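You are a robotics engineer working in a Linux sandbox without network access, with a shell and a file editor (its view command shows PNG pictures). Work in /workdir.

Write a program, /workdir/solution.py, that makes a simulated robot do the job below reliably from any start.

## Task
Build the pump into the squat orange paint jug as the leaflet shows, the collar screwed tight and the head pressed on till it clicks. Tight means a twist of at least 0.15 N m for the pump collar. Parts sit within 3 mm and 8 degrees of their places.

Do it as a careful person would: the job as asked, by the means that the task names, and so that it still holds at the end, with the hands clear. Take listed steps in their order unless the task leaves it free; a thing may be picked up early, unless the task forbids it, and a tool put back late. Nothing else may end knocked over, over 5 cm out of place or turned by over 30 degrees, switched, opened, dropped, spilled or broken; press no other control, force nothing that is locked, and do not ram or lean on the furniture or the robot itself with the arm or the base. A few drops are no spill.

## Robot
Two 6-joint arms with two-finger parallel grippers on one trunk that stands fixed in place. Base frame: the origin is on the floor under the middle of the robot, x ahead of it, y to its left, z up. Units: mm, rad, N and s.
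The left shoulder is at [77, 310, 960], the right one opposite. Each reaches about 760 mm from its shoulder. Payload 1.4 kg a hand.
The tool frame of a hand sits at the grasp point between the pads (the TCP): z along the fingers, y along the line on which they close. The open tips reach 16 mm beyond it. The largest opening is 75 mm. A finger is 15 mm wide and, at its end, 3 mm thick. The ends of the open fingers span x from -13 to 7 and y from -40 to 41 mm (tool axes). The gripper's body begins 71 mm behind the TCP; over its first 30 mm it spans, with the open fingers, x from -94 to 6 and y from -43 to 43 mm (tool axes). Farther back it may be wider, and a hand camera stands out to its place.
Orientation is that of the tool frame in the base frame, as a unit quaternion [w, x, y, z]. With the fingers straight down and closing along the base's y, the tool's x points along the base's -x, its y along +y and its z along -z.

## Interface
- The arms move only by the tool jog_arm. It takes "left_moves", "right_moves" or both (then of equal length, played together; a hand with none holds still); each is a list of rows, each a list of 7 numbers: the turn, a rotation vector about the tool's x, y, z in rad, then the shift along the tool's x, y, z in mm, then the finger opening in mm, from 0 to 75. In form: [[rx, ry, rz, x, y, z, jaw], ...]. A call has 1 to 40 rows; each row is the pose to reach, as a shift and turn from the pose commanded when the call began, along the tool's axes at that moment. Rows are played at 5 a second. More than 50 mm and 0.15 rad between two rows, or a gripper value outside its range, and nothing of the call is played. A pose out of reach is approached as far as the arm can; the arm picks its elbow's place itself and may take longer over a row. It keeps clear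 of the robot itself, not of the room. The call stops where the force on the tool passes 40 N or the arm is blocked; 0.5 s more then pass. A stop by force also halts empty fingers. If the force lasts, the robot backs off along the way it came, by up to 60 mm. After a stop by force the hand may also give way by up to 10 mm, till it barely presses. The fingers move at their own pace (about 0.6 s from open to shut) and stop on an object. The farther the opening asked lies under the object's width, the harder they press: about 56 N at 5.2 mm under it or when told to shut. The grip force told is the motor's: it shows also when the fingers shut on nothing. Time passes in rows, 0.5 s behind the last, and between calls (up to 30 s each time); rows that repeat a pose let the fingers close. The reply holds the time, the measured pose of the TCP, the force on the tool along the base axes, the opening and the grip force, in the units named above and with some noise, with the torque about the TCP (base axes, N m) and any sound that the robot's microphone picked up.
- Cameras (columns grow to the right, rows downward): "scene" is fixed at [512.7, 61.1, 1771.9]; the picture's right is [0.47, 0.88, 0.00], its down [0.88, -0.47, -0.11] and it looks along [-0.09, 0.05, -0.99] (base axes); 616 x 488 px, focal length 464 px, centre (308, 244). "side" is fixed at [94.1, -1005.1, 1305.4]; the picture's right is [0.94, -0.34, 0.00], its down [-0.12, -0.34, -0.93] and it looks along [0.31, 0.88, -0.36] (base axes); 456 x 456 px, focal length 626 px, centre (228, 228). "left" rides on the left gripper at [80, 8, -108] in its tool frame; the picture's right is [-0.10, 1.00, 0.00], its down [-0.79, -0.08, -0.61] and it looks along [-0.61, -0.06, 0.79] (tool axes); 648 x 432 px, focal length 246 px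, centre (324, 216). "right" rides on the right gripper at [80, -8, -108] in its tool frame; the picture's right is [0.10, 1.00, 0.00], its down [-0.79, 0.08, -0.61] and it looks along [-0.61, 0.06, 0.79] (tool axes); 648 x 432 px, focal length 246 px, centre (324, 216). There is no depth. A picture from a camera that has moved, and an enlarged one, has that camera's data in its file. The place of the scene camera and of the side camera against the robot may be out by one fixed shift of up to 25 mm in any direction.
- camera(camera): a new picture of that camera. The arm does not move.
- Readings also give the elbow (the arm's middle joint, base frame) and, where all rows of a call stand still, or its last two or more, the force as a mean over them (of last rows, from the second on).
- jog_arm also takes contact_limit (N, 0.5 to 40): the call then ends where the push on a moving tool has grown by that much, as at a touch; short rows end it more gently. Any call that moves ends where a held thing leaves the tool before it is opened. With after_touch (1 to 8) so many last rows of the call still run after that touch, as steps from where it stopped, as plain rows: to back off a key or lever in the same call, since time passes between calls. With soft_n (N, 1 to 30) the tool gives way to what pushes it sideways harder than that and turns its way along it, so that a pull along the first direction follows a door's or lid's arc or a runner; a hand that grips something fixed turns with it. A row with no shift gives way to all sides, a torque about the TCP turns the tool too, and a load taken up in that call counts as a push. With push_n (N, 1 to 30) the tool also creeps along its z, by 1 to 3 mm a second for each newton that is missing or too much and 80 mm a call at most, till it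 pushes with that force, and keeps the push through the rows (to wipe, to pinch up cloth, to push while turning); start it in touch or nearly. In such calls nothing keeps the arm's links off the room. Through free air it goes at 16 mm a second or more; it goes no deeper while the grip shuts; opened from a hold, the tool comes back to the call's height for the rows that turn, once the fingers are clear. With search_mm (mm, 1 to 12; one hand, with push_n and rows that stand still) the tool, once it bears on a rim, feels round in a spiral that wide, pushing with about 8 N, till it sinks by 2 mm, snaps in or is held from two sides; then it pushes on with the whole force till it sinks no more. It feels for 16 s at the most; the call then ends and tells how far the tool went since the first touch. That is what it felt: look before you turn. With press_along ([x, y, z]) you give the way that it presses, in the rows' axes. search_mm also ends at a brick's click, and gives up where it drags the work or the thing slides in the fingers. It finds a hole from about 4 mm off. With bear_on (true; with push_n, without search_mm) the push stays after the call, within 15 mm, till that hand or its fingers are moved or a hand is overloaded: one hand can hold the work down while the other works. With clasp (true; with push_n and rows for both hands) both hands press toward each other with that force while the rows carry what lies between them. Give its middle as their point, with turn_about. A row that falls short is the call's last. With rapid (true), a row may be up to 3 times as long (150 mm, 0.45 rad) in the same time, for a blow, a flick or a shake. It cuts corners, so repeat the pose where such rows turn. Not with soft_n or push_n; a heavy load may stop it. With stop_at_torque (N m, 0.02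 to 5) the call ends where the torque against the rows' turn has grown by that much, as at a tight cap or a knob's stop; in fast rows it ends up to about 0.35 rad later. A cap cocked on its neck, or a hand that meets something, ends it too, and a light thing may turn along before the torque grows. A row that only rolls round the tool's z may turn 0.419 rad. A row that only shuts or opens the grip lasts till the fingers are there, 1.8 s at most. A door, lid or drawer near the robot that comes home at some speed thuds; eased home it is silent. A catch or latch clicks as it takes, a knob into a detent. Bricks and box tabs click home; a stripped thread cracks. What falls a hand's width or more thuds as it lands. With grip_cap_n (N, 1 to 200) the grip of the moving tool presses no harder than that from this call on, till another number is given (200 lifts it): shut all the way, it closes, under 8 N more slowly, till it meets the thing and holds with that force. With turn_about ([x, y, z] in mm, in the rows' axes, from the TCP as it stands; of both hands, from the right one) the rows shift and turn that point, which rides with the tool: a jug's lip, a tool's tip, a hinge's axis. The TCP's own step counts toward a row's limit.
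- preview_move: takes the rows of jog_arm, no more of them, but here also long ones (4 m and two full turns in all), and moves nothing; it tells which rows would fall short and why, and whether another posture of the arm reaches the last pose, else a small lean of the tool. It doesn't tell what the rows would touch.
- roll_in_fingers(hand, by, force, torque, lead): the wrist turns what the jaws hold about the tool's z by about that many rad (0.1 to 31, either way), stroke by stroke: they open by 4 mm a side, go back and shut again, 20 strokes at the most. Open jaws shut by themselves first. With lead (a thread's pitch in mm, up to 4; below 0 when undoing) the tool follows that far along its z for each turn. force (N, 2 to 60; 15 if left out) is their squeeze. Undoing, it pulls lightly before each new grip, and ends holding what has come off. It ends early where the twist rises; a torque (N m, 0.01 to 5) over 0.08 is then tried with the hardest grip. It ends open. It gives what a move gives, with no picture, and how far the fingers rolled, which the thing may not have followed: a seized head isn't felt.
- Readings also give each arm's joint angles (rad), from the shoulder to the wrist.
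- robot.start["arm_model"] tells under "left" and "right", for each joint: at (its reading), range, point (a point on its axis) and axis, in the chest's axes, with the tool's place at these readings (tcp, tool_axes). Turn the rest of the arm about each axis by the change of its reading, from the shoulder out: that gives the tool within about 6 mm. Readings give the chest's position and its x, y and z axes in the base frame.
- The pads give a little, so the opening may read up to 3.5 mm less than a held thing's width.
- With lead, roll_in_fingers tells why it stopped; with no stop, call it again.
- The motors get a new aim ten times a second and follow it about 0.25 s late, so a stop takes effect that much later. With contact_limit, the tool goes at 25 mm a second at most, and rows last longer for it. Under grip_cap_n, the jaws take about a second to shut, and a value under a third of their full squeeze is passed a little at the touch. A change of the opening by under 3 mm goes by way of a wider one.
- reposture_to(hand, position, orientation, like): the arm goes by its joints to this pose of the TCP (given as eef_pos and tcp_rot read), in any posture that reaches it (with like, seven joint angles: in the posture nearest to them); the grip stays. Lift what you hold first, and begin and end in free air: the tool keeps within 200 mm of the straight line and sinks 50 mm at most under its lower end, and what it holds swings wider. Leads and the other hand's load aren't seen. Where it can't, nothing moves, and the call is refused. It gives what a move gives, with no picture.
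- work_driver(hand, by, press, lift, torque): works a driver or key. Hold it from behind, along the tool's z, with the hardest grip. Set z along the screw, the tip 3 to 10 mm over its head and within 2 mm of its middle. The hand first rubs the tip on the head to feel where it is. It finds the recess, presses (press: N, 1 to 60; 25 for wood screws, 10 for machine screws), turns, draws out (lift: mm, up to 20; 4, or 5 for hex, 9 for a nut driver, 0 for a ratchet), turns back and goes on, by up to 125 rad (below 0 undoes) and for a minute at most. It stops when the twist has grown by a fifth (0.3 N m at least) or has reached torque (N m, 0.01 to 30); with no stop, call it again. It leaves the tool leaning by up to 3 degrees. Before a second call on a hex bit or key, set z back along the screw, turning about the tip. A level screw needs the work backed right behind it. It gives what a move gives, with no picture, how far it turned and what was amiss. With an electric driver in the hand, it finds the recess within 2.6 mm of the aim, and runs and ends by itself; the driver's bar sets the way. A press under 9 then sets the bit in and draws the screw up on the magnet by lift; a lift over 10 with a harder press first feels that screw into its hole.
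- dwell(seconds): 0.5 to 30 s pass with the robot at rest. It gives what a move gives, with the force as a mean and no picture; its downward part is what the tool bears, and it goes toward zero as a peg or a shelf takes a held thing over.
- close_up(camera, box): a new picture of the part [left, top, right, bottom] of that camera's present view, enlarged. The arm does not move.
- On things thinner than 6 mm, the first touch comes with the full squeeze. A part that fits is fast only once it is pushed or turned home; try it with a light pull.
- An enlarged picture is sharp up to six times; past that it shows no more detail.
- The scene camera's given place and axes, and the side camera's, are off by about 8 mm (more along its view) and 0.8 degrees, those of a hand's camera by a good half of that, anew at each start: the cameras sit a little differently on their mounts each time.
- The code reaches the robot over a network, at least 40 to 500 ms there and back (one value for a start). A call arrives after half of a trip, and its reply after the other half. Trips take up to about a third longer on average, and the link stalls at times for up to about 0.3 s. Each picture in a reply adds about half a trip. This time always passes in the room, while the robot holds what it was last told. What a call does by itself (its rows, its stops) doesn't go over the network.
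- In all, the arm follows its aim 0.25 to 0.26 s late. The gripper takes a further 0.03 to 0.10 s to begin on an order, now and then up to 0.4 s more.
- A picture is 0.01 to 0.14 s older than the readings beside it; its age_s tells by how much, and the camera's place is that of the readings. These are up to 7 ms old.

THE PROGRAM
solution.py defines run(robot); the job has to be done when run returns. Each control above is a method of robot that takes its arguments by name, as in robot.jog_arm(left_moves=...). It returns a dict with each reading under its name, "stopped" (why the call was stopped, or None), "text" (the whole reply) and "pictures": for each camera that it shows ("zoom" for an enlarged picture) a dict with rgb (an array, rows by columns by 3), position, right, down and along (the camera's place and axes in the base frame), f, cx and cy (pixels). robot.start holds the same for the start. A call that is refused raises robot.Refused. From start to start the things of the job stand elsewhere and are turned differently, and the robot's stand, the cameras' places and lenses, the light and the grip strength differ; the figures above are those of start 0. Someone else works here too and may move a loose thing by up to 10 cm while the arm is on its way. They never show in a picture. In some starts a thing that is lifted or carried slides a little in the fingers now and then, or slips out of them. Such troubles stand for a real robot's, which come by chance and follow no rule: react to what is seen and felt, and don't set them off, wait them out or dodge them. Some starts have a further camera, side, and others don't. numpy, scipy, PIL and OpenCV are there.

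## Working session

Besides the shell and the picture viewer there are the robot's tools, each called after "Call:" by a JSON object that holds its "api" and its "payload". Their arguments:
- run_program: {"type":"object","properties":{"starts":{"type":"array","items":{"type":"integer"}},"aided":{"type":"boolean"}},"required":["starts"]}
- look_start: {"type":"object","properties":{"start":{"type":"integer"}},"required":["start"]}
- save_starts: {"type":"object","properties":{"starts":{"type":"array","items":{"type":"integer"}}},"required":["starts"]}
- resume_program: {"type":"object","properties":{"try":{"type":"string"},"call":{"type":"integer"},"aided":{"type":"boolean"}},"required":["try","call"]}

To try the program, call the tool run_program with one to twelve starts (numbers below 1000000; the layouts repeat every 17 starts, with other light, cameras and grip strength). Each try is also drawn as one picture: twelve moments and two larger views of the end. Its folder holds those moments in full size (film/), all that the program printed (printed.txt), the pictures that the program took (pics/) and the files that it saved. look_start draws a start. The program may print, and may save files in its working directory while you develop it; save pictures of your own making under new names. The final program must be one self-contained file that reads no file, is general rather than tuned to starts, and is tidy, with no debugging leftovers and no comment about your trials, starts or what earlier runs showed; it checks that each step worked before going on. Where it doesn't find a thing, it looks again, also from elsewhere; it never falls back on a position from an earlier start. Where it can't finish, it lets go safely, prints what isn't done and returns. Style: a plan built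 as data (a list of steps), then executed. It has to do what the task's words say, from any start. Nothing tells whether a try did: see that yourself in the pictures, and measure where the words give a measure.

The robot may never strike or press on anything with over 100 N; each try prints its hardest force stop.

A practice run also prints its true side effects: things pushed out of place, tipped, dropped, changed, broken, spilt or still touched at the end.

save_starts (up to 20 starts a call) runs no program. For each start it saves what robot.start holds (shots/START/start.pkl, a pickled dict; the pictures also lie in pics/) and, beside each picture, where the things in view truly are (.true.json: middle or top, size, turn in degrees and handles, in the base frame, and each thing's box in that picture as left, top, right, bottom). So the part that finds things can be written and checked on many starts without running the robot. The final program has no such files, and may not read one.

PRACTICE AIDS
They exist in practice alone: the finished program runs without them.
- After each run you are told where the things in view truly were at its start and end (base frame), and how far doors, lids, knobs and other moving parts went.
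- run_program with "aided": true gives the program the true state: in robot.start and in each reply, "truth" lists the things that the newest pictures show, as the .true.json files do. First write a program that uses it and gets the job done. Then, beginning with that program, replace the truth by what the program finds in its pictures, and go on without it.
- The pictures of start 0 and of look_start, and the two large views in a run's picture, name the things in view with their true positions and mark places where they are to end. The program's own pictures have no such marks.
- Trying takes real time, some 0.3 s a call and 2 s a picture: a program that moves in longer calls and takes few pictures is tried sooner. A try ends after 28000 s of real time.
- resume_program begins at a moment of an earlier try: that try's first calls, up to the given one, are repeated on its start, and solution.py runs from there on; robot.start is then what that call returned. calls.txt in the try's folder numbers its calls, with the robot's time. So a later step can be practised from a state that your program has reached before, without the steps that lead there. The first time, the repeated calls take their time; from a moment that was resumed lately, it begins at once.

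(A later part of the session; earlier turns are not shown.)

```bash
cd /workdir; cat src/d_arm.py src/e_shop.py
```

```text
# ---------------------------------------------------------------- an arm

class Friction:
    """How far the joints come to rest behind their aims, learned on the way.

    The unknowns are a centre and a half width for each joint, and the shift and turn by which the commanded pose
    differs from the program's account of it.
    """

    JUMP = np.array([2.3, 7.0, 5.0, 6.5, 3.5, 3.5]) / 1000
    HALF = np.array([2.2, 13.0, 5.0, 7.0, 5.0, 5.0]) / 1000

    def __init__(self):
        self.mean = np.r_[np.zeros(6), self.HALF, np.zeros(6)]
        self.cover = np.diag(np.r_[0.5 * self.JUMP, 0.5 * self.JUMP, np.zeros(6)] ** 2)
        self.stuck = np.zeros(6)
        self.origin = np.zeros(3)

    def restart(self, origin, shift, turn):
        self.origin, self.mean[12:], self.cover[12:, :], self.cover[:, 12:] = origin, 0, 0, 0
        self.cover[12:, 12:] = np.diag(np.repeat([shift, turn], 3) ** 2)

    def rates(self, way, kinematics):
        T, J, _ = kinematics
        lever = np.eye(6)
        lever[:3, 3:] = np.cross(T[:3, 3] - self.origin, np.eye(3))
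        return np.c_[np.eye(6), np.diag(way), np.linalg.solve(J, lever)]

    def lead(self, way, kinematics):
        return self.rates(way, kinematics) @ self.mean

    def drift(self, travel):
        """Friction and sag change with the posture."""
        keep = np.r_[np.full(12, np.exp(-0.4 * travel - 0.004)), np.ones(6)]
        usual = np.r_[np.zeros(6), self.HALF, self.mean[12:]]
        self.mean = usual + keep * (self.mean - usual)
        fresh = np.r_[0.5 * self.JUMP, 0.4 * self.JUMP, np.zeros(6)] ** 2 * (1 - keep ** 2)
        self.cover = self.cover * np.outer(keep, keep) + np.diag(fresh + np.r_[[0] * 12, [0.1 * travel] * 3, [0] * 3])

    def learn(self, way, lead, kinematics):
        """way is zero for the joints that did not slide."""
        rates = self.rates(way, kinematics)[way != 0]
        miss = lead[way != 0] - rates @ self.mean
        spread = rates @ self.cover @ rates.T + np.diag((0.35 * self.JUMP[way != 0]) ** 2)
        spread += np.diag(np.maximum(miss ** 2 / 6 - np.diag(spread), 0))
        gain = self.cover @ rates.T @ np.linalg.inv(spread)
        self.mean = self.mean + gain @ miss
        self.cover = self.cover - gain @ spread @ gain.T


class Arm:
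    """Kinematics, the believed error of the readings, and moves that lead each joint by its friction."""

    JOINTS = [0, 1, 3, 4, 5, 6]
    OFFSETS = 0.025
    STIFFNESS = np.array([80.0, 80.0, 80.0, 10.0, 10.0, 10.0])
    EASY = np.array([0.0, 0.6, 1.3, 0.7, np.pi / 2, 0.0])

    def __init__(self, robot, side, belief):
        self.side, self.sign, self.belief = side, 1 if side == "left" else -1, belief
        model = robot.start["arm_model"][side]
        chest = pose(robot.start["chest position"], squared(np.transpose(robot.start["chest axes"])))
        self.zero, self.range = np.array(model["at"])[self.JOINTS], np.array(model["range"])[self.JOINTS]
        self.points = apply(chest, np.array(model["point"])[self.JOINTS])
        self.axes = unit(np.array(model["axis"])[self.JOINTS]) @ chest[:3, :3].T
        self.home = chest @ pose(model["tcp"], squared(np.transpose(model["tool_axes"])))
        self.screws = np.zeros((6, 4, 4))
        for screw, axis, point in zip(self.screws, self.axes, self.points):
            screw[:3, :3], screw[:3, 3] = np.cross(np.eye(3), axis), np.cross(point, axis)
        self.friction = Friction()
        self.jaw = 75.0
        self.held, self.hold_width = None, 0.0
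        self.read = belief.add(side + " reading", None, np.eye(4))
        self.tool = belief.add(side + " hand", self.read, np.eye(4), PALM, [0] * 6)
        self.camera = belief.add(side, self.tool, camera_mount(self.sign), sigma=[2.5, 2.5, 5.5, 0.35, 0.35, 0.35])
        self.fingers = [belief.add(side + " finger", self.tool, np.eye(4), finger(sign)) for sign in (1, -1)]
        self.q = None
        self.take(robot.start)
        self.doubt(np.full(6, self.OFFSETS))
        self.aim = self.q
        self.friction.restart(self.read.point(), 1.5, 0.007)

    def kinematics(self, q):
        """The tool's pose, its shift and turn with each joint (base axes) and the joints' places, for any postures."""
        angles = np.asarray(q) - self.zero
        T = np.broadcast_to(np.eye(4), angles.shape[:-1] + (4, 4))
        axes, points = [], []
        for k, screw in enumerate(self.screws):
            axes.append(T[..., :3, :3] @ self.axes[k])
            points.append(T[..., :3, :3] @ self.points[k] + T[..., :3, 3])
            angle = angles[..., k, None, None]
            T = T @ (np.eye(4) + np.sin(angle) * screw + (1 - np.cos(angle)) * screw @ screw)
        T = T @ self.home
        axes, points = np.stack(axes, -2), np.stack(points, -2)
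        return T, np.concatenate([np.cross(axes, T[..., None, :3, 3] - points), axes], -1).swapaxes(-1, -2), points

    def forward(self, q):
        return self.kinematics(q)[0]

    def solve(self, poses, seed=None):
        """Postures for many poses, and how far each keeps from the joints' limits (below zero: out of reach)."""
        poses = np.reshape(poses, (-1, 4, 4))
        q = np.tile(self.EASY if seed is None else seed, (len(poses), 1))
        if seed is None:
            q[:, 0] = self.bearing(poses[:, :3, 3]) * self.axes[0, 2]
        scale = np.array([1, 1, 1, 200, 200, 200])
        for _ in range(25):
            T, J, _ = self.kinematics(q)
            turn = Rotation.from_matrix(poses[:, :3, :3] @ T[:, :3, :3].swapaxes(1, 2)).as_rotvec()
            miss, J = np.c_[poses[:, :3, 3] - T[:, :3, 3], turn] * scale, J * scale[:, None]
            if np.abs(miss).max() < 0.002:
                break
            step = np.linalg.solve(J.swapaxes(1, 2) @ J + 20 * np.eye(6), J.swapaxes(1, 2) @ miss[..., None])[..., 0]
            q = q + step / np.maximum(np.abs(step).max(1, keepdims=True) / 0.4, 1)
            q = np.clip(q, self.range[:, 0] - 0.2, self.range[:, 1] + 0.2)
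        margin = np.minimum(q - self.range[:, 0], self.range[:, 1] - q) - [0, 0, 0.3, 0, 0.15, 0]
        return q, np.where(np.abs(miss).max(1) < 0.3, margin.min(1), -1.0)

    def bearing(self, points):
        away = np.asarray(points) - self.points[0]
        return np.arctan2(away[..., 1], away[..., 0])

    def own_rates(self, q):
        """How the tool shifts and turns with each joint, along its own axes."""
        T, J, _ = self.kinematics(q)
        return np.kron(np.eye(2), T[:3, :3].T) @ J

    def doubt(self, joint_sigmas):
        rates = self.own_rates(self.q) * joint_sigmas
        self.belief.cover[self.tool.slot, self.tool.slot] += rates @ rates.T

    def posture(self):
        """The posture that the arm is believed truly to have."""
        return self.solve(self.tool.world(), self.q)[0][0]

    def offsets(self):
        return self.posture() - self.q

    def spheres(self, postures, opening=None):
        """Centres, for each posture, and radii of spheres that cover the arm, its hand and its load."""
        hand = hand_spheres(max(self.width, self.jaw) if opening is None else opening)
        if self.held is not None:
            skin = apply(self.held.T, np.concatenate([solid.skin() for solid in self.held.solids]))
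            hand = np.r_[hand, np.c_[skin, np.ones(len(skin))]]
        tools, _, joints = self.kinematics(np.reshape(postures, (-1, 6)))
        links = np.concatenate([np.linspace(joints[:, k], joints[:, k + 1], 6, axis=1) for k in (1, 2)], 1)
        centres = hand[:, :3] @ tools[:, :3, :3].swapaxes(1, 2) + tools[:, None, :3, 3]
        return np.concatenate([centres, links], 1), np.r_[hand[:, 3], np.full(links.shape[1], 60.0)]

    def take(self, reply):
        """Takes in new readings. The hand's error is carried along as an error of the joints."""
        before = self.q
        w, x, y, z = reply[self.side + "_tcp_rot"]
        self.read.T = pose(reply[self.side + "_eef_pos"], Rotation.from_quat([x, y, z, w]).as_matrix())
        self.angles = np.array(reply[self.side + "_joint angles"])[self.JOINTS]
        self.q = self.solve(self.read.T, self.angles)[0][0]
        self.width = reply[self.side + "_gripper_width"]
        self.torque = np.array(reply[self.side + "_torque"])
        for frame, sign in zip(self.fingers, (1, -1)):
            frame.T = pose((0, sign * self.width / 2, 0))
        if before is not None:
            was = self.own_rates(before)
            blame = was.T @ np.linalg.inv(was @ was.T + np.diag(np.repeat([1.5, 0.003], 3) / self.OFFSETS) ** 2)
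            change = np.eye(6) + (self.own_rates(self.q) - was) @ blame
            self.tool.T = nudge(change @ twist_of(self.tool.T))
            self.belief.carry(self.tool, change)
            travel = np.abs(self.q - before)
            self.doubt(np.minimum(0.5 * travel, 0.002) + 0.01 * np.minimum(travel + travel[1:4].max(), 1.2))

    def paced(self, aims):
        """The aims, with more between them where a step would be too long for a row."""
        aims = np.r_[[self.aim], aims]
        shifts, turns = strides(self.forward(aims))
        counts = np.maximum(shifts / 42, turns / 0.125).astype(int) + 1
        return np.concatenate([np.linspace(a, b, count + 1)[1:] for a, b, count in zip(aims, aims[1:], counts)])

    def rows(self, aims):
        """Rows for jog_arm that lead the commanded pose through the given joint aims."""
        steps = inv(self.forward(self.aim)) @ self.forward(np.asarray(aims))
        return [[*map(float, rotvec(T)), *map(float, T[:3, 3]), float(self.jaw)] for T in steps]

    def learn(self, way):
        """Learns from where the joints that slid came to rest, and mends the account of the commanded pose."""
        friction = self.friction
        friction.learn(way, self.aim - self.q, self.kinematics(self.q))
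        error = pose(friction.origin) @ nudge(-friction.mean[12:]) @ pose(-friction.origin)
        self.aim = self.solve(error @ self.forward(self.aim), self.aim)[0][0]
        friction.mean[12:] = 0

    def limited(self, aims):
        return np.clip(aims, self.range[:, 0] + 0.005, self.range[:, 1] - 0.005)

    def led(self, posture, way):
        """The aim that leaves the joints at a posture when they slide the given way."""
        return posture + self.friction.lead(way, self.kinematics(posture))

    def point_rates(self, q, point):
        """How a point of the hand shifts, and the hand turns, with each joint (base axes)."""
        T, J, _ = self.kinematics(q)
        return np.r_[J[:3] + np.cross(J[3:].T, T[:3, :3] @ point).T, J[3:]]

    def strain(self, q, push):
        """How far the aims must lie beyond the joints for a push (N) down at the pads."""
        return self.point_rates(q, PAD)[2] * -push / 1000 / self.STIFFNESS

    def aims_along(self, postures):
        """Joint aims that bring the readings through the postures, and the way each joint slides at the end."""
        steps = np.diff(np.r_[[self.q], postures], axis=0)
        aims, way = [], np.zeros(6)
        for k, posture in enumerate(postures):
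            ahead = steps[k:k + 4].sum(0)
            way = np.where(np.abs(ahead) > 0.25 * Friction.JUMP, np.sign(ahead), way)
            if k == 0:
                aims.append(self.led(self.q, 0.8 * way))
            aims.append(self.led(posture, way))
        run = (np.abs(steps) * np.cumprod((steps * way > 0)[::-1], axis=0)[::-1]).sum(0)
        return self.limited(aims), way * (run > Friction.JUMP)

    def best_slip(self, miss, point, tolerances):
        """Joints move in jumps. Returns the joint steps that are likely to leave the least of a small miss."""
        J, miss = self.point_rates(self.q, point) / tolerances[:, None], miss / tolerances
        best = (np.inf, None)
        for used in (np.arange(1, 64)[:, None] >> np.arange(6)) % 2:
            A = J * used
            step = np.linalg.solve(A.T @ A + 1e2 * np.eye(6), A.T @ miss)
            step = np.sign(step) * np.maximum(np.abs(step), Friction.JUMP) * used
            cost = ((miss - J @ step) ** 2).sum() + ((0.4 * Friction.JUMP * A) ** 2).sum()
            if cost < best[0]:
                best = (cost, step)
        return best[1]
# ---------------------------------------------------------------- the robot at its table

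class Trouble(Exception):
    """A step did not go as planned."""


class Lost(Trouble):
    """Things are not where they were believed to be."""

    def __init__(self, things):
        super().__init__("it has lost the " + " and the ".join(thing.name for thing in things))
        self.things = things


def raised(T, height):
    return pose(UP * height) @ T


def eased(length):
    """Shares of a way that is so many strides long, in steps that grow at its start and shrink toward its end."""
    count = int(length + 3.5)
    k = np.arange(count)
    steps = np.minimum(np.minimum((k + 1) / 2, 0.7 ** (4 - count + k).clip(0)), 1)
    return np.cumsum(steps) / steps.sum()


def between(A, B, stride):
    """Poses on the straight way from A to B, without A."""
    shift, spin = B[:3, 3] - A[:3, 3], rotvec(inv(A) @ B)
    shares = eased(max(np.linalg.norm(shift) / stride, np.linalg.norm(spin) / 0.07))
    return np.array([pose(A[:3, 3] + shift * s, A[:3, :3] @ rot(spin * s)) for s in shares])


def misfits(report, things, least=0.62, samples=14):
    return [thing for thing in things if report[thing][0] >= samples and report[thing][1] < least]


def merit(report, subjects):
    counts, shares = np.transpose(list(report.values()))
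    weights = np.sqrt(counts) * [1 + (frame in subjects) for frame in report] + 1e-9
    return weights @ shares / weights.sum()


class Workshop:
    """Moving and looking, with the belief kept up to date."""

    def __init__(self, robot):
        self.robot = robot
        self.belief = Belief()
        self.arms = [Arm(robot, side, self.belief) for side in ("left", "right")]
        self.table = self.belief.add("table", None, pose(UP * TABLE), sigma=[0, 0, 2, 0, 0, 0])
        self.things = {name: self.belief.add(name, self.table, np.eye(4), solids, [0] * 6)
                       for name, solids in SHAPES.items()}
        for thing in self.things.values():
            thing.shown = False
        for name in HOLDERS:
            self.shelve(name)
        self.jug, self.label = self.things["jug"], self.things["label"]
        seen = robot.start["pictures"]["scene"]
        axes = squared(np.transpose([seen["right"], seen["down"], seen["along"]]))
        self.scene = self.belief.add("scene", None, pose(seen["position"], axes), sigma=[14, 14, 16, 0.7, 0.7, 0.7])
        self.heard = ""
        self.homes = {}
        self.missing = []
        self.clicked = False
        for arm in self.arms:
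            view = View(arm.camera, robot.start["pictures"][arm.side])
            self.belief.refine(view, arm.fingers, self.belief.seek(view, arm.fingers))

    def shelve(self, name):
        holder, T, play = HOLDERS[name]
        self.belief.place(self.things[name], self.things[holder], T, play)

    def other(self, arm):
        return self.arms[arm is self.arms[0]]

    def present(self):
        return [thing for thing in self.things.values() if thing.present()]

    def standing(self):
        return [thing for thing in self.present() if thing.parent is self.table]

    def family(self, thing):
        """The thing and all that it carries."""
        return [other for other in self.present() if thing in other.chain()]

    def base_of(self, thing):
        """The lowest thing of a stack."""
        return thing if thing.parent not in self.things.values() else self.base_of(thing.parent)

    # ------------------------------------------------------------ room

    def room(self, arm, postures, opening=None, ignore=()):
        """For each posture, the least gap between the arm and the things on the table, up to 40 mm."""
        centres, radii = arm.spheres(postures, opening)
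        gaps = np.minimum(centres[..., 2] - self.table.point()[2], radii + 40)
        for thing in self.present():
            if thing in ignore or thing is arm.held:
                continue
            local = apply(inv(thing.world()), centres)
            for solid in thing.solids:
                near = np.linalg.norm(local - solid.centre, axis=-1) < solid.reach + gaps
                if near.any():
                    gaps[near] = np.minimum(gaps[near], solid.gap(local[near]))
        return (gaps - radii).min(1)

    def apart(self, arm, postures, other_postures=None):
        """For each posture, the gap to the other arm beyond the 25 mm that the arms keep between them."""
        other = self.other(arm)
        centres, radii = arm.spheres(postures)
        others, other_radii = other.spheres(other.posture() if other_postures is None else other_postures)
        reach = radii[:, None] + np.tile(other_radii, len(others))
        return np.array([(cdist(c, others.reshape(-1, 3)) - reach).min() for c in centres]) - 25

    # ------------------------------------------------------------ moving

    def play(self, arm, aims, **options):
        """Commands the joint aims in turn. Returns why the arm stopped early, or None."""
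        aims = arm.paced(aims)
        for first in range(0, len(aims), 40):
            before, part = arm.q, aims[first:first + 40]
            reply = self.robot.jog_arm(**{arm.side + "_moves": arm.rows(part)}, **options)
            for each in self.arms:
                each.take(reply)
            self.heard += "".join(line for line in reply["text"].splitlines() if line.startswith("heard"))
            travel = np.abs(arm.q - before).max()
            arm.aim = part[-1]
            arm.friction.drift(travel)
            stop = reply["stopped"] or ("out of reach" if "out of reach" in reply["text"] else None)
            if stop:
                arm.aim = arm.q
                arm.friction.restart(arm.read.point(), *((1, 0.003) if reply["stopped"] else (15, 0.04)))
            if arm.held:
                self.unsettle(arm.held, min(0.3 + 3 * travel, 2))
            for each in self.arms:
                self.check_hold(each)
            if stop:
                return stop
        return None

    def check_hold(self, arm):
        thing = arm.held
        if thing and arm.width < 0.5 * arm.hold_width:
            arm.held = None
            self.belief.place(thing, self.table, inv(self.table.world()) @ thing.world(), [0] * 6)
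            thing.shown = False
            raise Lost([thing])

    def bear(self, arm, tools, pushes):
        """Moves in touch with the work, pushing down (N) at the pads. Returns as play does."""
        postures = self.postures(arm, tools) - arm.offsets()
        aims, _ = arm.aims_along(postures)
        pushes = np.broadcast_to(pushes, len(postures))
        aims += [arm.strain(q, push) for q, push in zip([arm.q, *postures], [pushes[0], *pushes])]
        return self.play(arm, np.r_[aims, aims[-1:]])

    def drive(self, arm, postures):
        """Moves through free air along true postures. If the hand falls short, anything may have been pushed."""
        aims, way = arm.aims_along(postures - arm.offsets())
        stop = self.play(arm, np.r_[aims, aims[-1:]])
        if stop or np.linalg.norm(arm.tool.point() - arm.forward(postures[-1])[:3, 3]) > 25:
            self.missing = self.standing()
            raise Trouble("the %s arm was stopped: %s" % (arm.side, stop or "it has met something"))
        arm.learn(way)

    def postures(self, arm, tools):
        postures, margins = arm.solve(tools, arm.q)
        if margins.min() < -0.1:
            raise Trouble("the way is out of the %s arm's reach" % arm.side)
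        return postures

    def slide(self, arm, goal):
        """A straight move."""
        self.drive(arm, self.postures(arm, between(arm.tool.world(), goal, 6)))

    def settle(self, arm, goal, level=1.0, height=2.0, point=PAD, tries=8):
        """Brings a point of the hand to its place in the goal, within tolerances in mm. Returns whether it did."""
        tolerances = np.array([level, level, height, 0.02, 0.02, 0.03])
        far = 0
        for turn in range(tries + 1):
            now = arm.tool.world()
            miss = np.r_[apply(goal, point) - apply(now, point), rotvec(goal @ inv(now))]
            size = np.abs(miss / tolerances)
            there = max(np.hypot(*size[:2]), size[2], size[3:].max() / 1.5) < 1 + 0.1 * max(turn - 3, 0)
            if there or turn == tries:
                return there
            if np.linalg.norm(miss[:3]) > 10 or np.linalg.norm(miss[3:]) > 0.06:
                far += 1
                if far > 2:
                    raise Trouble("the %s hand does not get to its place" % arm.side)
                self.slide(arm, goal)
            else:
                self.slip(arm, arm.best_slip(miss, point, tolerances))

    def slip(self, arm, step):
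        friction, before, way = arm.friction, arm.q + arm.angles, np.sign(step)
        ready = arm.led(arm.q, way)
        aim = ready + step + way * friction.stuck * 0.4 * Friction.JUMP
        stop = self.play(arm, arm.limited([ready, (ready + aim) / 2, aim, aim]))
        if stop:
            raise Trouble("the %s arm was stopped: %s" % (arm.side, stop))
        gone = (arm.q + arm.angles - before) / 2
        slid = np.sign(gone) * (np.abs(gone) > 0.4 * Friction.JUMP + 0.0005)
        friction.stuck = np.where((slid == way) | (way == 0), 0, friction.stuck + 1)
        arm.learn(slid)

    def dip(self, arm, depth):
        """Moves the hand down or up by the shoulder alone, so that no other joint jerks it aside."""
        step = -np.eye(6)[1] * depth / arm.point_rates(arm.q, PAD)[2, 1]
        shares = np.r_[0, eased(abs(depth) / 4), 1]
        self.play(arm, arm.limited(arm.led(arm.q, np.sign(step)) + shares[:, None] * step))

    def route(self, arm, goal, thrift):
        """A clear way to the goal as true postures: straight, or else by one or two places of more room.

        thrift, from 0 to 1, is how much of the usual room to spare may be given up.
        """
        start = arm.posture()
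        (end,), (margin,) = arm.solve(goal)
        if margin < 0:
            raise Trouble("a place is out of the %s arm's reach" % arm.side)
        room = min(20 - 14 * thrift, self.room(arm, [start, end]).min() - 1)
        apart = min(10, self.apart(arm, [start, end]).min() - 1) - 12 * thrift

        def leg(a, b):
            length, turn = np.sum(strides(arm.forward(np.linspace(a, b, 9))), axis=1)
            postures = a + (b - a) * eased(max(length / 20, turn / 0.07, np.abs(b - a).max() / 0.09))[:, None]
            clear = self.room(arm, postures).min() >= room and self.apart(arm, postures).min() >= apart
            return postures if clear else None

        def havens(q):
            T = arm.forward(q)
            inward = -rot(UP * arm.bearing(T[:3, 3]))[:, 0]
            shifts = [UP * up + inward * back for up, back in
                      ((0, 0), (50, 0), (60, 50), (120, 30), (0, 80), (130, 110), (200, 60), (60, 170), (220, 160))]
            postures, margins = arm.solve([pose(shift) @ T for shift in shifts], q)
            return [q] + list(postures[1:][margins[1:] > 0.03])

        outs = [(q, leg(start, q) if k else np.zeros((0, 6))) for k, q in enumerate(havens(start))]
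        ins = [(q, leg(q, end) if k else np.zeros((0, 6))) for k, q in enumerate(havens(end))]
        pairs = [(a, b) for a in outs for b in ins if a[1] is not None and b[1] is not None]
        for (a, first), (b, last) in sorted(pairs, key=lambda pair: len(pair[0][1]) + len(pair[1][1])):
            middle = leg(a, b)
            if middle is not None:
                return np.concatenate([first, middle, last])
        return None

    def travel(self, arm, goal):
        for thrift in (0, 0.5, 1):
            postures = self.route(arm, goal, thrift)
            if postures is not None:
                return self.drive(arm, postures)
        raise Trouble("no clear way for the %s arm" % arm.side)

    def jaws(self, arm, opening, **options):
        arm.jaw = float(np.clip(opening, 0, 75))
        self.play(arm, [arm.aim] * 2, **options)

    # ------------------------------------------------------------ looking

    def picture(self, camera, focus=None, radius=None):
        """A view through a camera, enlarged so that a ball round the focus fills it."""
        if focus is not None:
            whole = self.robot.start["pictures"][camera.name]
            size = np.array(whole["rgb"].shape[1::-1])
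            local = apply(inv(camera.world()), focus)
            depth = max(local[2], 30)
            half = size / 2 * np.clip(2 * radius * whole["f"] / depth / size.min(), 1 / 6, 1)
            middle = np.clip(whole["f"] * local[:2] / depth + [whole["cx"], whole["cy"]], half, size - half)
            if half[0] < 0.45 * size[0]:
                window = [int(round(x)) for x in np.r_[middle - half, middle + half]]
                return View(camera, self.robot.close_up(camera=camera.name, box=window)["pictures"]["zoom"])
        return View(camera, self.robot.camera(camera=camera.name)["pictures"][camera.name])

    def unsettle(self, thing, size):
        """Allows for a thing having shifted by about size mm, in the ways that it is free to."""
        base = self.base_of(thing)
        if base.parent is not self.table:
            self.belief.loosen(base, size * np.array([1, 0.1, 1, 0.4, 2, 0.4]), inv(base.T) @ pose(PAD))
            return
        self.belief.loosen(base, size * np.array([1, 1, 0, 0, 0, base.name in ("board", "block")]))
        if thing is not base:
            self.belief.jostle(thing, min(size / 2, 1))
            beyond_play = max(size - 2, 0) * np.array([0.2, 0.2, 0.5, 0.5, 0.5, thing.name == "head"])
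            self.belief.loosen(thing, beyond_play, thing.rest[2])

    def take_in(self, view):
        """Returns for each thing how many samples of its outline were in sight and the share that met an edge."""
        for arm in self.arms:
            self.belief.loosen(arm.tool, [0.2, 0.2, 0.2, 0.06, 0.06, 0.06])
        frames = self.present()
        frames += [frame for arm in self.arms if arm.held or arm.camera is view.camera for frame in arm.fingers]
        guess = self.belief.seek(view, frames)
        if np.abs(guess.reshape(-1, 6)[:, 3:]).max() > 0.12:
            self.belief.shift(guess)
            guess = self.belief.seek(view, frames)
        report = self.belief.refine(view, frames, guess)
        for thing in self.standing():
            self.unsettle(thing, 1.0 if view.camera is self.scene else 0.1)
        return report

    def fit(self, view, subjects, shifts=(0, 3, 10)):
        """Takes in a view, allowing for ever greater shifts of the hands and the things till they fit it well.

        A subject that still fits badly is then sought by itself, with all else staying as it was found. Unless it is
        held, it may be anywhere by now, so only a good fit is believed.
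        """
        before, best, doubtful = self.belief.copy(), None, subjects
        for size in shifts:
            self.belief.restore(before)
            for arm in self.arms:
                arm.doubt(np.full(6, 0.001 * size))
            for thing in doubtful:
                self.unsettle(thing, size)
            report = self.take_in(view)
            if best is None or merit(report, subjects) > merit(best, subjects) + 0.03:
                best, after = report, self.belief.copy()
            if merit(best, subjects) > 0.85 and not misfits(best, subjects, 0.78):
                break
            doubtful = dict.fromkeys([*subjects, *misfits(best, self.present(), 0.78)])
        for thing in misfits(best, subjects, 0.78):
            self.belief.restore(after)
            self.unsettle(thing, shifts[-1])
            for _ in range(2):
                self.belief.shift(self.belief.seek(view, [thing]))
            report = self.take_in(view)
            believable = self.base_of(thing).parent is not self.table or not misfits(report, [thing], 0.78)
            if believable and merit(report, subjects) > merit(best, subjects) + 0.03:
                best, after = report, self.belief.copy()
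        astray = misfits(best, subjects, samples=30)
        self.belief.restore(before if astray else after)
        if astray:
            raise Lost(astray)
        return best

    def look(self, arm, focus, radius, *subjects):
        return self.fit(self.picture(arm.camera, focus, radius), subjects)
```

```bash
cd /workdir; cat src/f_find.py src/b_parts.py; cat dev.py
```

```text
# ---------------------------------------------------------------- finding things by their colours

# Log brightness, red less green and green less blue, all against the table's colour; then how far each may stray.
TONES = {
    "table": ((-0.05, 0, 0), (0.35, 0.03, 0.03)),
    "orange": ((0, 0.23, 0.24), (0.6, 0.08, 0.08)),
    "wood": ((0, 0.085, 0.105), (0.45, 0.035, 0.04)),
    "red": ((-0.45, 0.32, -0.01), (0.6, 0.14, 0.05)),
    "blue": ((-0.2, -0.11, -0.16), (0.6, 0.07, 0.08)),
    "white": ((0.55, 0, -0.01), (0.28, 0.03, 0.035)),
    "black": ((-1.2, 0.02, 0.02), (0.55, 0.09, 0.09)),
}


def circle(radius, z, count=8):
    a = np.arange(count) * 2 * np.pi / count
    return np.c_[radius * np.cos(a), radius * np.sin(a), 0 * a + z]


def frame_of(half_x, half_y, z):
    corners = np.array([(1, 1, 1), (-1, 1, 1), (-1, -1, 1), (1, -1, 1)]) * (half_x, half_y, z)
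    return np.concatenate([np.linspace(corners[k - 1], corners[k], 4, endpoint=False) for k in range(4)])


# Points on and round each thing, and the tone that they show.
MARKS = {
    "jug": [("orange", np.r_[circle(44, 90, 12), circle(28, 110)]), ("table", circle(72, 30, 12))],
    "collar": [("white", circle(12.5, 32)), ("black", circle(1.5, 31, 3)), ("table", circle(34, 8))],
    "ring": [("red", circle(9, 12)), ("table", circle(19, 4))],
    "board": [("wood", frame_of(67, 52, 12)), ("table", frame_of(86, 71, 0)),
              ("table", np.linspace((-35, 25, 15), (-35, 25, 60), 4))],
    "block": [("wood", frame_of(38, 28, 12)), ("table", frame_of(55, 45, 0))],
    "piston": [("blue", np.linspace((0, 0, 25), (0, 0, 65), 4))],
    "head": [("black", np.r_[circle(8, 27, 5), np.linspace((0, -22, 20), (0, -55, 20), 5)])],
}

CELL = 3.0
PLAN_GRID = np.stack(np.meshgrid(np.arange(150, 850, CELL), np.arange(-560, 480, CELL), indexing="ij"), -1)


class Tones:
    """How well each place over the table shows each tone in a view."""

    def __init__(self, view, level):
        self.view, self.level, self.plans = view, level, {}
        colours = self.sample(view.smooth, 0)[90:160, 90:250].reshape(-1, 3)
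        colours = colours[(np.ptp(colours, axis=1) < 0.3 * colours.max(1)) & (colours.max(1) > 45)]
        relative = (view.smooth + 2) / (np.median(colours, axis=0) if len(colours) > 50 else np.full(3, 110))
        total = relative.sum(2, keepdims=True)
        self.features = np.concatenate([np.log(total / 3), -np.diff(relative, axis=2) / total], 2)
        self.maps = {}

    def map(self, tone):
        if tone not in self.maps:
            usual, spread = TONES[tone]
            self.maps[tone] = np.exp(-0.5 * (((self.features - usual) / spread) ** 2).sum(2)).astype(np.float32)
        return self.maps[tone]

    def sample(self, image, z):
        pixels, depth = self.view.project(np.dstack([PLAN_GRID, np.full(PLAN_GRID.shape[:2], self.level + z)]))
        pixels = np.where(depth[..., None] > 30, pixels, -9).astype(np.float32)
        return cv2.remap(image, pixels[..., 0], pixels[..., 1], cv2.INTER_LINEAR)

    def at(self, tone, point):
        """The tone at a point that is given against a place on the table, for every such place."""
        key = (tone, 4 * round(point[2] / 4))
        if key not in self.plans:
            self.plans[key] = np.pad(self.sample(self.map(tone), key[1]), 60)
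        i, j = np.rint(point[:2] / CELL).astype(int) + 60
        return self.plans[key][i:i + PLAN_GRID.shape[0], j:j + PLAN_GRID.shape[1]]

    def places(self, marks, yaws):
        """The few best poses on the table for the marks, with their scores."""
        best = np.zeros(PLAN_GRID.shape[:2], np.float32)
        best_yaw = np.zeros_like(best)
        for yaw in yaws:
            score = 1.0
            for tone, points in marks:
                score = score * (0.03 + sum(self.at(tone, p) for p in points @ rot(UP * yaw).T) / len(points))
            best_yaw[score > best] = yaw
            best = np.maximum(best, score)
        found = []
        for _ in range(3):
            cell = np.unravel_index(best.argmax(), best.shape)
            found.append((best[cell] ** (1 / len(marks)), upright(*PLAN_GRID[cell], 0, best_yaw[cell])))
            best[np.linalg.norm(PLAN_GRID - PLAN_GRID[cell], axis=2) < 30] = 0
        return found

    def label_votes(self, belief, jug, yaws):
        """For each turn of the jug, how well its label would explain which of its wall is not orange."""
        out = circle(1, 0, 180)
        points = (jug.point() + 52.8 * out + np.array([17, 24, 32, 48, 56, 63])[:, None, None] * UP).reshape(-1, 3)
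        weights = (unit(self.view.camera.point() - points) * np.tile(out, (6, 1))).sum(1) - 0.15
        weights = (weights.clip(0) * belief.in_sight(self.view, points)).reshape(6, -1)
        weights = np.minimum(weights, np.minimum(np.roll(weights, 1, 1), np.roll(weights, -1, 1)))
        pixels = self.view.project(points)[0].astype(np.float32).reshape(6, -1, 2)
        orange, pale = (cv2.remap(image, pixels[..., 0], pixels[..., 1], cv2.INTER_LINEAR)
                        for image in (self.map("orange"), self.map("white") + self.map("table")))
        bearings = np.arctan2(out[:, 1], out[:, 0])
        covered = np.abs(wrap(bearings - yaws[:, None] + np.pi / 2)) < LABEL_HALF
        return covered @ ((pale.clip(0, 1) - orange) * weights).sum(0)


class Finder(Workshop):
    """Finding things anywhere on the table."""

    # Places for a hand with a view of the table: x, y outward, z and the turn toward the middle.
    LOOKOUTS = ((300, 400, 980, 0.6), (330, 150, 1010, 0.2), (420, 430, 980, 1.0))

    def park(self, arm, lookout=0):
        x, y, z, yaw = self.LOOKOUTS[lookout]
        goal = pose((x, y * arm.sign, z), leaning(-yaw * arm.sign, 0.65))
        if np.linalg.norm(arm.tool.point() - goal[:3, 3]) > 30:
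            self.travel(arm, goal)

    def viewpoints(self, cameras, lookouts=len(LOOKOUTS)):
        """The cameras where they are, and then again with the hands at each of so many lookouts."""
        yield from cameras
        for lookout in range(lookouts):
            for arm in self.arms:
                if arm.held or arm.jaw > 0:
                    with suppress(Trouble):
                        self.park(arm, lookout)
            yield from cameras

    def find(self, things):
        for camera in self.viewpoints([self.scene] + [arm.camera for arm in self.arms]):
            view = self.picture(camera)
            self.take_in(view)
            tones = Tones(view, self.table.point()[2])
            things = [thing for thing in things if not self.spot(thing, tones)]
            if not things:
                return
        raise Lost(things)

    def spot(self, thing, tones):
        """Looks more closely at the places whose colours suit the thing, till its outline fits one."""
        marks = list(MARKS.get(thing.name, ()))
        for child in self.things.values():
            if child.parent is thing and child.shown and child.name in MARKS:
                marks.append((MARKS[child.name][0][0], apply(child.T, MARKS[child.name][0][1])))
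        turns = thing.name in ("board", "block", "head")
        size = max(np.linalg.norm(solid.centre) + solid.reach for solid in thing.solids)
        camera, before = tones.view.camera, self.belief.copy()
        for score, T in tones.places(marks, np.radians(np.arange(0, 360, 6)) if turns else [0]) if marks else ():
            if score < 0.42:
                break
            self.belief.place(thing, self.table, T, [80, 80, 0, 0, 0, 5 * turns])
            self.belief.tie(thing, camera, 5)
            if self.confirm(thing, camera, thing.point(20), 0.8 * size + 20):
                return True
            self.belief.restore(before)
        return False

    def confirm(self, thing, camera, focus, radius):
        """Whether a close look finds a thing, with all that it carries, about where it is believed to be."""
        report = self.take_in(self.picture(camera, focus, radius))
        counts, shares = np.transpose([report[member] for member in self.family(thing)])
        return counts.sum() > 20 and counts @ shares > 0.76 * counts.sum()

    def look_round(self, arm, subject):
        """A wide look, which also follows up the other things if they have been moved."""
        view = self.picture(arm.camera)
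        standing = self.standing()
        for thing in standing:
            self.unsettle(thing, 0.7)
        report = self.fit(view, list({subject, self.base_of(subject)}))
        for thing in misfits(report, standing):
            level = self.table.point()[2]
            self.spot(thing, Tones(view, level)) or self.spot(thing, Tones(self.picture(self.scene), level))

    def find_label(self, arm):
        """The turn of the jug, from an end of its label on which the colours and the edges agree."""
        label, yaws = self.label, np.radians(np.arange(0.5, 360))
        for camera in self.viewpoints([arm.camera, self.other(arm).camera, self.scene]):
            view = self.picture(camera, self.jug.point(55), 80)
            try:
                self.fit(view, [self.jug], (1, 4, 12))
            except Lost:
                continue
            votes = Tones(view, self.table.point()[2]).label_votes(self.belief, self.jug, yaws)
            yaw = yaws[votes.argmax()]
            if votes[np.abs(wrap(yaws - yaw)) > np.radians(8)].max() > votes.max() - 1.5:
                continue
            before = self.belief.copy()
            self.belief.place(label, self.jug, upright(0, 0, 0, yaw - yaw_of(self.jug.world())), [0, 0, 0, 0, 0, 2])
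            count, share = self.belief.refine(view, [label], self.belief.seek(view, [label]))[label]
            label.shown = False
            found, doubt = yaw_of(label.world()), np.sqrt(self.belief.cover[label.slot, label.slot][5, 5])
            if count > 25 and share > 0.6 and doubt < 0.015 and abs(wrap(found - yaw)) < np.radians(4):
                return found
            self.belief.restore(before)
        raise Lost([self.jug])
# ---------------------------------------------------------------- the things of the job and the hands (mm)

EDGE = True
TABLE = 740.0
NECK_TOP = 134.4
LABEL_HALF = np.radians(66)


def slab(half_x, half_y, height):
    return [box((-half_x, half_x), (-half_y, half_y), (0, height - 0.6), rims=(0,)),
            box((0.3 - half_x, half_x - 0.3), (0.3 - half_y, half_y - 0.3), (1, height - 0.3), rims=(height - 0.3,))]


SHAPES = {
    "jug": [Lathe([(0, 0), (45, 0), (49.4, 0.7, EDGE), (52.35, 7.3), (52.35, 80.6), (51.5, 88), (47.7, 95.1),
                   (40.4, 100.9), (29, 109), (19, 116.3), (19, NECK_TOP, EDGE), (15.65, NECK_TOP, EDGE),
                   (14.4, 133.2, EDGE), (14.4, 100), (0, 100)])],
    "label": [Label(52.5, LABEL_HALF, 13.6, 66)],
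    "barrel": [Lathe([(0, 0), (3.6, 0, EDGE), (4.45, 1), (4.45, 54.5), (5.4, 54.5, EDGE), (13.5, 68.8, EDGE),
                      (13.5, 122.1), (18.5, 122.1, EDGE), (18.5, 125.1, EDGE), (13.5, 125.1), (13.5, 137.2, EDGE),
                      (11.7, 137.2, EDGE), (10.4, 136, EDGE), (10.4, 80), (0, 80)])],
    "ball": [Ball((0, 0, 7), 7)],
    "spring": [Coil(8.6, 0.82, (0, 1, 10, 11), (0.8, 2.3, 31.7, 33.2))],
    "piston": [Lathe([(0, 0), (9, 0, EDGE), (9.93, 1.15), (9.93, 13.9, EDGE), (5.94, 16), (5.94, 69.1),
                      (4.95, 70.2, EDGE), (0, 70.2)])],
    "collar": [Lathe([(0, 0), (24.1, 0, EDGE), (24.1, 18.6, EDGE), (17.5, 18.6), (17.5, 32.1, EDGE),
                      (6.7, 32.1, EDGE), (6.7, 10), (0, 10)])],
    "ring": [Lathe([(0, 0), (11.4, 0, EDGE), (11.4, 13, EDGE), (7.1, 13, EDGE), (6.6, 1), (0, 1)])],
    "head": [Lathe([(0, 0), (9.35, 0, EDGE), (9.35, 10.9), (13.9, 12.8), (16.5, 25, EDGE), (13.9, 27.9, EDGE),
                    (0, 27.9)]),
             rod((0, -17, 19), (0, -57, 19), 3.95), rod((0, -61, 19), (0, -64.4, 7), 3.95)],
    "board": slab(75, 60, 11.9) + [
        Lathe([(0, 12), (17.8, 12, EDGE), (17.8, 95.3, EDGE), (14.7, 95.3, EDGE), (14.7, 13), (0, 13)],
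              pose((-35, 25, 0))),
        Lathe([(0, 12), (13.3, 12), (13.3, 25.7), (10.9, 25.7, EDGE), (10.9, 13), (0, 13)], pose((-35, -30, 0))),
        rod((40, -30, 12), (40, -30, 15), 7, drawn=False)],
    "block": slab(45, 35, 11.7) + [rod((-20, 0, 11), (-20, 0, 22), 5, drawn=False),
                                   rod((22, 0, 11), (22, 0, 36), 8, drawn=False)],
}

# Where the parts stand on their holders, and their play there (mm and degrees).
HOLDERS = {
    "barrel": ("board", upright(-35, 25, 12), [0.5, 0.5, 0.2, 0.8, 0.8, 0]),
    "piston": ("board", upright(-35, -30, 12), [0.5, 0.5, 0.2, 0.8, 0.8, 0]),
    "spring": ("board", upright(40, 25, 12), [0.5, 0.5, 0.2, 0.8, 0.8, 0]),
    "ball": ("board", upright(40, -30, 14), [0.5, 0.5, 0.3, 0, 0, 0]),
    "head": ("block", upright(-20, 0, 22.15, np.pi / 2), [0.4, 0.4, 0.3, 1, 1, 2]),
}

PAD = np.array([0.5, 0.0, 10.0])
FINGER = ((16, -5.7, 0.1, 3.0), (-10.6, -27.3, 0.5, 7.6), (-50.3, -67.4, 4.2, 24.0), (-64, -94, 4.2, 24.6))
PALM = [box((-94, 6), (-45, 45), (-101, -64)), rod((-43, 0, -101), (-43, 0, -250), 34, drawn=False)]


def finger(sign):
    """One finger with its pad at y = 0. FINGER lists its sections as z, back edge, inner face and outer face."""
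    solids = []
    for k, sections in enumerate(zip(FINGER, FINGER[1:])):
        corners = [(x, sign * y, z) for z, back, inner, outer in sections for x in (back, 6.5) for y in (inner, outer)]
        edges = [(corners[3], corners[7]), (corners[0], corners[4]), (corners[2], corners[3]), (corners[2], corners[0])]
        solids.append(Hull(corners, edges[:(4, 2, 0)[k]]))
    return solids


def camera_mount(sign):
    along = unit([-0.609, -0.0595 * sign, 0.7909])
    down = unit(np.cross(along, [-0.0973 * sign, 0.9953, 0]))
    return pose((80, 8 * sign, -107.7), np.c_[np.cross(down, along), down, along])


def hand_spheres(opening):
    """Rows of x, y, z and radius that cover a hand, with more room to spare the farther they lie from the tips."""
    rows = [(x, y, -84, 28) for x in (-78, -44, -10) for y in (-32, 0, 32)]
    rows += [(-43, 0, z, 55) for z in (-135, -185, -235)] + [(86, 0, -116, 25), (55, 0, -128, 18), (25, 0, -135, 18)]
    levels = np.array(FINGER[::-1])
    for z in (14.5, 9, 2, -6, -15, -25, -37, -50):
        back, inner, outer = (np.interp(z, levels[:, 0], levels[:, k]) for k in (1, 2, 3))
        radius = (outer - inner) / 2
        rows += [(x, sign * (opening / 2 + inner + radius), z, radius + (14.5 - z) * 0.08)
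                 for x in np.linspace(back + radius, 6.5 - radius, 4) for sign in (1, -1)]
    return np.array(rows, float)


def leaning(yaw, lean):
    """The tool's axes with the fingers closing level and pointing down and toward yaw."""
    return rot(UP * yaw) @ rot([0, -lean, 0]) @ np.diag([-1.0, 1.0, -1.0])
# development wrapper: logging, overlays, truth
import sys,pickle,time,os,traceback
sys.path.insert(0,'/workdir')
import pump
from pump import *
from PIL import Image
np.set_printoptions(precision=1,suppress=True,linewidth=170)
def tilt_of(T): return np.arccos(np.clip(T[2,2],-1,1))
_take=Arm.take
def take(s,reply): _take(s,reply); s.force=np.array(reply[s.side+'_contact_force'])
Arm.take=take
LOG=None
def log(*a):
    global LOG
    if LOG is None: LOG=open('dev.log','w')
    print(*a,file=LOG,flush=True)
def say(*a): log(*a); print(*a)
def overlay(B,view,frames):
    im=np.clip(view.rgb*1.2,0,255).astype(np.uint8).copy()
    s=B.match(view,frames,1.0)
    if s is not None:
        _,met=B.weigh(s,np.zeros(len(s['owner'])),1.0)
        for (u,v),m in zip(s['pixels'],met):
            cv2.circle(im,(int(round(u)),int(round(v))),1,(0,255,0) if m>.4 else (255,0,255),-1)
    return im
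def short(n): return n.split()[-1]
class Spy:
    def __init__(s,r): s.r=r; s.start=r.start; s.Refused=r.Refused; s.n=0; s.truth={}; s.note(r.start); s.t=0
    def note(s,rep):
        for t in rep.get('truth') or []: s.truth[short(t['name'])]=t
    def __getattr__(s,k):
        f=getattr(s.r,k)
        def g(**kw):
            rep=f(**kw); s.n+=1; s.note(rep); s.last=rep; s.t=rep.get('t',s.t)
            keys=('t:','left_','right_','chest','left joints','right joints')
            extra=[l for l in rep['text'].split('\n') if l and not l.startswith(keys)]
            if k not in('camera','close_up') and (extra or rep['stopped']): log('  #%d EVENT'%s.n,k,extra)
            return rep
        return g
class Dev(Job):
    npic=0; verbose=False
    def __init__(s,robot): s.seen={}; super().__init__(Spy(robot))
    def drive(s,arm,postures,**o):
        goal=arm.forward(postures[-1]); p0=arm.tool.point(); r=super().drive(arm,postures,**o)
        log('  #%d drive'%s.robot.n,arm.side[0],len(postures),'asked',goal[:3,3]-p0,'err',arm.tool.point()-goal[:3,3],'F',arm.force,'w',arm.width,'q3 %.1f'%arm.q[2])
        return r
    def bear(s,arm,tools,pushes,*a,**o):
        goal=tools[-1]; p0=arm.tool.point(); r=super().bear(arm,tools,pushes,*a,**o)
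        log('  #%d bear'%s.robot.n,arm.side[0],len(tools),'push %.0f'%np.max(pushes),'asked',goal[:3,3]-p0,'err',arm.tool.point()-goal[:3,3],'F',arm.force,'T10',arm.torque*10,'w',arm.width)
        return r
    def jaws(s,arm,opening,**o):
        super().jaws(arm,opening,**o); log('  #%d jaws'%s.robot.n,arm.side[0],opening,'->',arm.width,'F',arm.force,'grip',s.robot.last[arm.side+'_grip_force'])
    def slip(s,arm,step):
        q=arm.q; super().slip(arm,step)
        if s.verbose: log('     slip',step*1e3,'got',(arm.q-q)*1e3,'c,h',arm.friction.mean[:12]*1e3)
    def settle(s,arm,goal,level=1.0,height=2.0,point=PAD,**k):
        n=s.robot.n; m=apply(arm.tool.world(),point)-apply(goal,point); r=super().settle(arm,goal,level,height,point,**k)
        log('  #%d settle'%s.robot.n,arm.side[0],r,'calls',s.robot.n-n,'from',m,'left',apply(arm.tool.world(),point)-apply(goal,point),'tol %.1f'%level,height); return r
    def pack(s):
        fr=s.belief.frames; c=s.belief.copy()
        return [(T,fr.index(p) if p else None,sh) for T,p,sh,_ in c[0]],c[1].astype(np.float64)
    def take_in(s,view):
        t=time.process_time(); before=[x.tool.world() for x in s.arms]; c=s.pack(); hb=[x.held.T if x.held else None for x in s.arms]
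        rep=super().take_in(view); s.check_truth()
        frames=[f for f in s.belief.frames if f.present() and f.solids]
        name='p%03d'%s.npic; s.npic+=1
        Image.fromarray(overlay(s.belief,view,frames)).save(name+'.jpg',quality=85)
        ok,png=cv2.imencode('.jpg',view.rgb.astype(np.uint8),[cv2.IMWRITE_JPEG_QUALITY,97,cv2.IMWRITE_JPEG_SAMPLING_FACTOR,cv2.IMWRITE_JPEG_SAMPLING_FACTOR_444])
        pickle.dump(dict(rests=[f.rest for f in s.belief.frames],jpg=png,f=view.f,centre=view.centre,cam=view.camera.name,copy=c,after=s.pack(),truth=dict(s.robot.truth)),open(name+'.pkl','wb'))
        held=['held %s'%(twist_of(inv(pose(PAD))@x.held.T@inv(b)@pose(PAD))*[1,1,1,57,57,57]) for x,b in zip(s.arms,hb) if x.held]
        log(name,'#%d'%s.robot.n,view.camera.name,'f%d'%view.f,'%.1fs'%(time.process_time()-t),'dtool',*[(x.tool.world()[:3,3]-b[:3,3]) for x,b in zip(s.arms,before) if x.side==view.camera.name],*held,' '.join('%s:%d/%.2f'%(k.name.replace(' finger','F'),n,sh) for k,(n,sh) in rep.items() if n>5))
        return rep
    def spot(s,thing,tones):
        r=super().spot(thing,tones); log('SPOT',thing.name,tones.view.camera.name,r,thing.point(),'yaw %.0f'%np.degrees(yaw_of(thing.world())),s.robot.truth.get(thing.name,{}).get('centre')); return r
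    def find_label(s,arm):
        if s.other(arm).jaw==0: log('PULL Tz %.2f slip 0'%s.other(arm).torque[2])
        r=super().find_label(arm); log('LABEL %.1f'%np.degrees(r),'sd %.2f'%np.degrees(s.belief.cover[s.label.slot,s.label.slot][5,5]**.5),s.robot.truth.get('jug',{}).get('yaw')); return r
    def choose_grip(s,part):
        arm,grip=super().choose_grip(part); T=s.things[part.name].world()@grip
        log('GRIP',part.name,arm.side,'lean %.0f yaw %.0f'%(np.degrees(np.arccos(-grip[2,2])),np.degrees(np.arctan2(T[1,2],T[0,2])))); return arm,grip
    def choose_stroke(s,part,angle):
        arm,grip,a=super().choose_stroke(part,angle); T=s.things[part.name].world()@grip
        log('STROKE',part.name,arm.side,'lean %.0f yaw %.0f asked %.0f gets %.0f'%(np.degrees(np.arccos(-grip[2,2])),np.degrees(np.arctan2(T[1,2],T[0,2])),np.degrees(angle),np.degrees(a))); return arm,grip,a
    def dip(s,arm,depth):
        if not arm.held: log('FREE DIP',depth); return super().dip(arm,depth)
        p=arm.held.point(); q=arm.q; z=s.height_in_jug(arm.held); super().dip(arm,depth)
        log('  #%d DIP'%s.robot.n,arm.held.name,'%.1f -%.1f -> %.1f'%(z,depth,s.height_in_jug(arm.held)),'moved',arm.held.point()-p,'dq',(arm.q-q)*1e3,'F',arm.force)
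    def lift_off(s,arm,gate,h):
        log('CATCH',arm.held.name,gate.name,gate.own,'%.1f'%s.height_in_jug(arm.held)); super().lift_off(arm,gate,h)
    def line_up(s,part,arm,gate,spin):
        n=s.npic; super().line_up(part,arm,gate,spin); log('LINED',part.name,gate.own,'pics',s.npic-n,'off',(arm.held.point(gate.own)-s.mouth(gate)).round(2),'tilt %.1f'%np.degrees(tilt_of(arm.held.world())))
    def recover(s,e): say('TROUBLE call',s.robot.n,'pic',s.npic,repr(e)[:200]); super().recover(e)
    def check_truth(s):
        for k,t in s.robot.truth.items():
            c=np.array(t.get('centre',[0,0,0]),float); o=s.seen.get(k)
            if o is not None and np.linalg.norm(c-o)>12 and not (k in s.things and s.things[k].parent in [a.tool for a in s.arms]): log('  TRUTH moved',k,o,'->',c,'tilt',t.get('tilt'))
            s.seen[k]=c
    def state(s,name):
        th=s.things[name]; M=inv(s.things['jug'].world())@th.world(); t=s.robot.truth.get(name,{})
        log('STATE',name,'world',th.point(),'in jug',M[:3,3],'tilt %.1f yaw %.0f'%(np.degrees(tilt_of(M)),np.degrees(yaw_of(th.world()))),'truth',t.get('centre'),t.get('tilt'),t.get('foot_top_z'),t.get('yaw'),'jug',s.robot.truth.get('jug',{}).get('centre'),s.robot.truth.get('jug',{}).get('yaw'))
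    def save(s,tag):
        r=s.robot; s.robot=None; pickle.dump((s,r.n,r.start),open('state_%s.pkl'%tag,'wb')); s.robot=r; log('SAVED',tag,'at call',r.n)
    @staticmethod
    def load(path,robot):
        s,n,start=pickle.load(open('/workdir/runs/'+path,'rb')); s.robot=Spy(robot); s.robot.n=n; s.robot.start=start; s.robot.note(start); s.robot.note(robot.start); s.npic=0
        for f in s.things.values(): f.solids=list(SHAPES[f.name])
        if not hasattr(s,'missing'):
            s.missing=[]
            for f in s.belief.frames: f.rest=(f.T,np.array([.6,.6,.2,.5,.5,0]),None)
            for n,p in PARTS.items():
                f=s.things[n]
                if f.parent is s.jug: f.rest=(upright(0,0,p.seat if n!='collar' else f.T[2,3],yaw_of(f.T)),f.rest[1],pose(UP*(NECK_TOP-p.seat)))
        return s
def go(J,first=0,last=99):
    t0=time.time()
    for k,(title,step,*args) in list(enumerate(PLAN))[first:last+1]:
        log('=====',k,title)
        e=J.attempt(step,*args)
        if e:
            say('GAVE UP at',title,repr(e))
            for arm in J.arms: J.attempt(Job.put_back,arm)
            say('withdrew',J.attempt(Job.withdraw)); return
        if args: J.state(args[0].name)
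        J.save(str(k)); log('DONE',k,'call',J.robot.n,'t',J.robot.t,'real %.0f'%(time.time()-t0))
    say('finished: calls',J.robot.n,'t',J.robot.t,'real %.0f'%(time.time()-t0))
```

```bash
cd /workdir; cat grips.py; ls runs | tail -5; ls runs/*043* | head -20; grep -n -A28 "GRIP ball" runs/*043*/start4044/dev.log | cut -c1-220 | head -50
```

```text
import re,sys,glob,pickle,numpy as np
from pump import *
names=None
res={};lifts={}
order=['left reading','left hand','left','lF','lF','right reading','right hand','right','rF','rF','table']+list(SHAPES)
for f in sorted(sum([glob.glob('runs/%s*/dev.log'%a) for a in sys.argv[1:]],[])):
    L=open(f).read().splitlines(); part=None
    for i,l in enumerate(L):
        if l.startswith('GRIP'): part=l.split()[1]; lean=float(l.split()[4])
        if l.startswith('STROKE'): part=None
        if part and re.search(r'jaws \w 0 ->',l) and 'drive' in L[i+1]:
            e=np.array(re.search(r'err \[([^\]]*)\]',L[i+1]).group(1).split(),float)
            left=np.array(re.search(r'left \[([^\]]*)\]',L[i-1]).group(1).split(),float)
            if not L[i+2].startswith('p'): continue
            d=pickle.load(open(f[:-7]+L[i+2].split()[0]+'.pkl','rb'))
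            hs=[apply(inv(d[k][0][order.index(part)][0]),PAD)[2]-PARTS[part].grip for k in ('copy','after')]
            res.setdefault(part,[]).append((left[2],hs[0]-left[2],hs[0],hs[1],e[2],np.linalg.norm(e),f[5:-8])); part=None
for k,v in res.items():
    a=np.array([x[:6] for x in v]); print(k,len(a))
    for j,n in enumerate(('settled z','sank on closing','grip dz','grip dz seen','lift err z','lift err')):
        print('   %-16s'%n,np.percentile(a[:,j],[0,2,10,50,90,98,100]).round(1),v[a[:,j].argmin()][6])
043_start4045
043_start4046
043_start4047
043_start4048
043_start4049
runs/043_start4038:
calls.txt
dev.log
film
film.png
p000.jpg
p000.pkl
p001.jpg
p001.pkl
p002.jpg
p002.pkl
p003.jpg
p003.pkl
p004.jpg
p004.pkl
p005.jpg
p005.pkl
p006.jpg
p006.pkl
p007.jpggrep: runs/*043*/start4044/dev.log: No such file or directory
```

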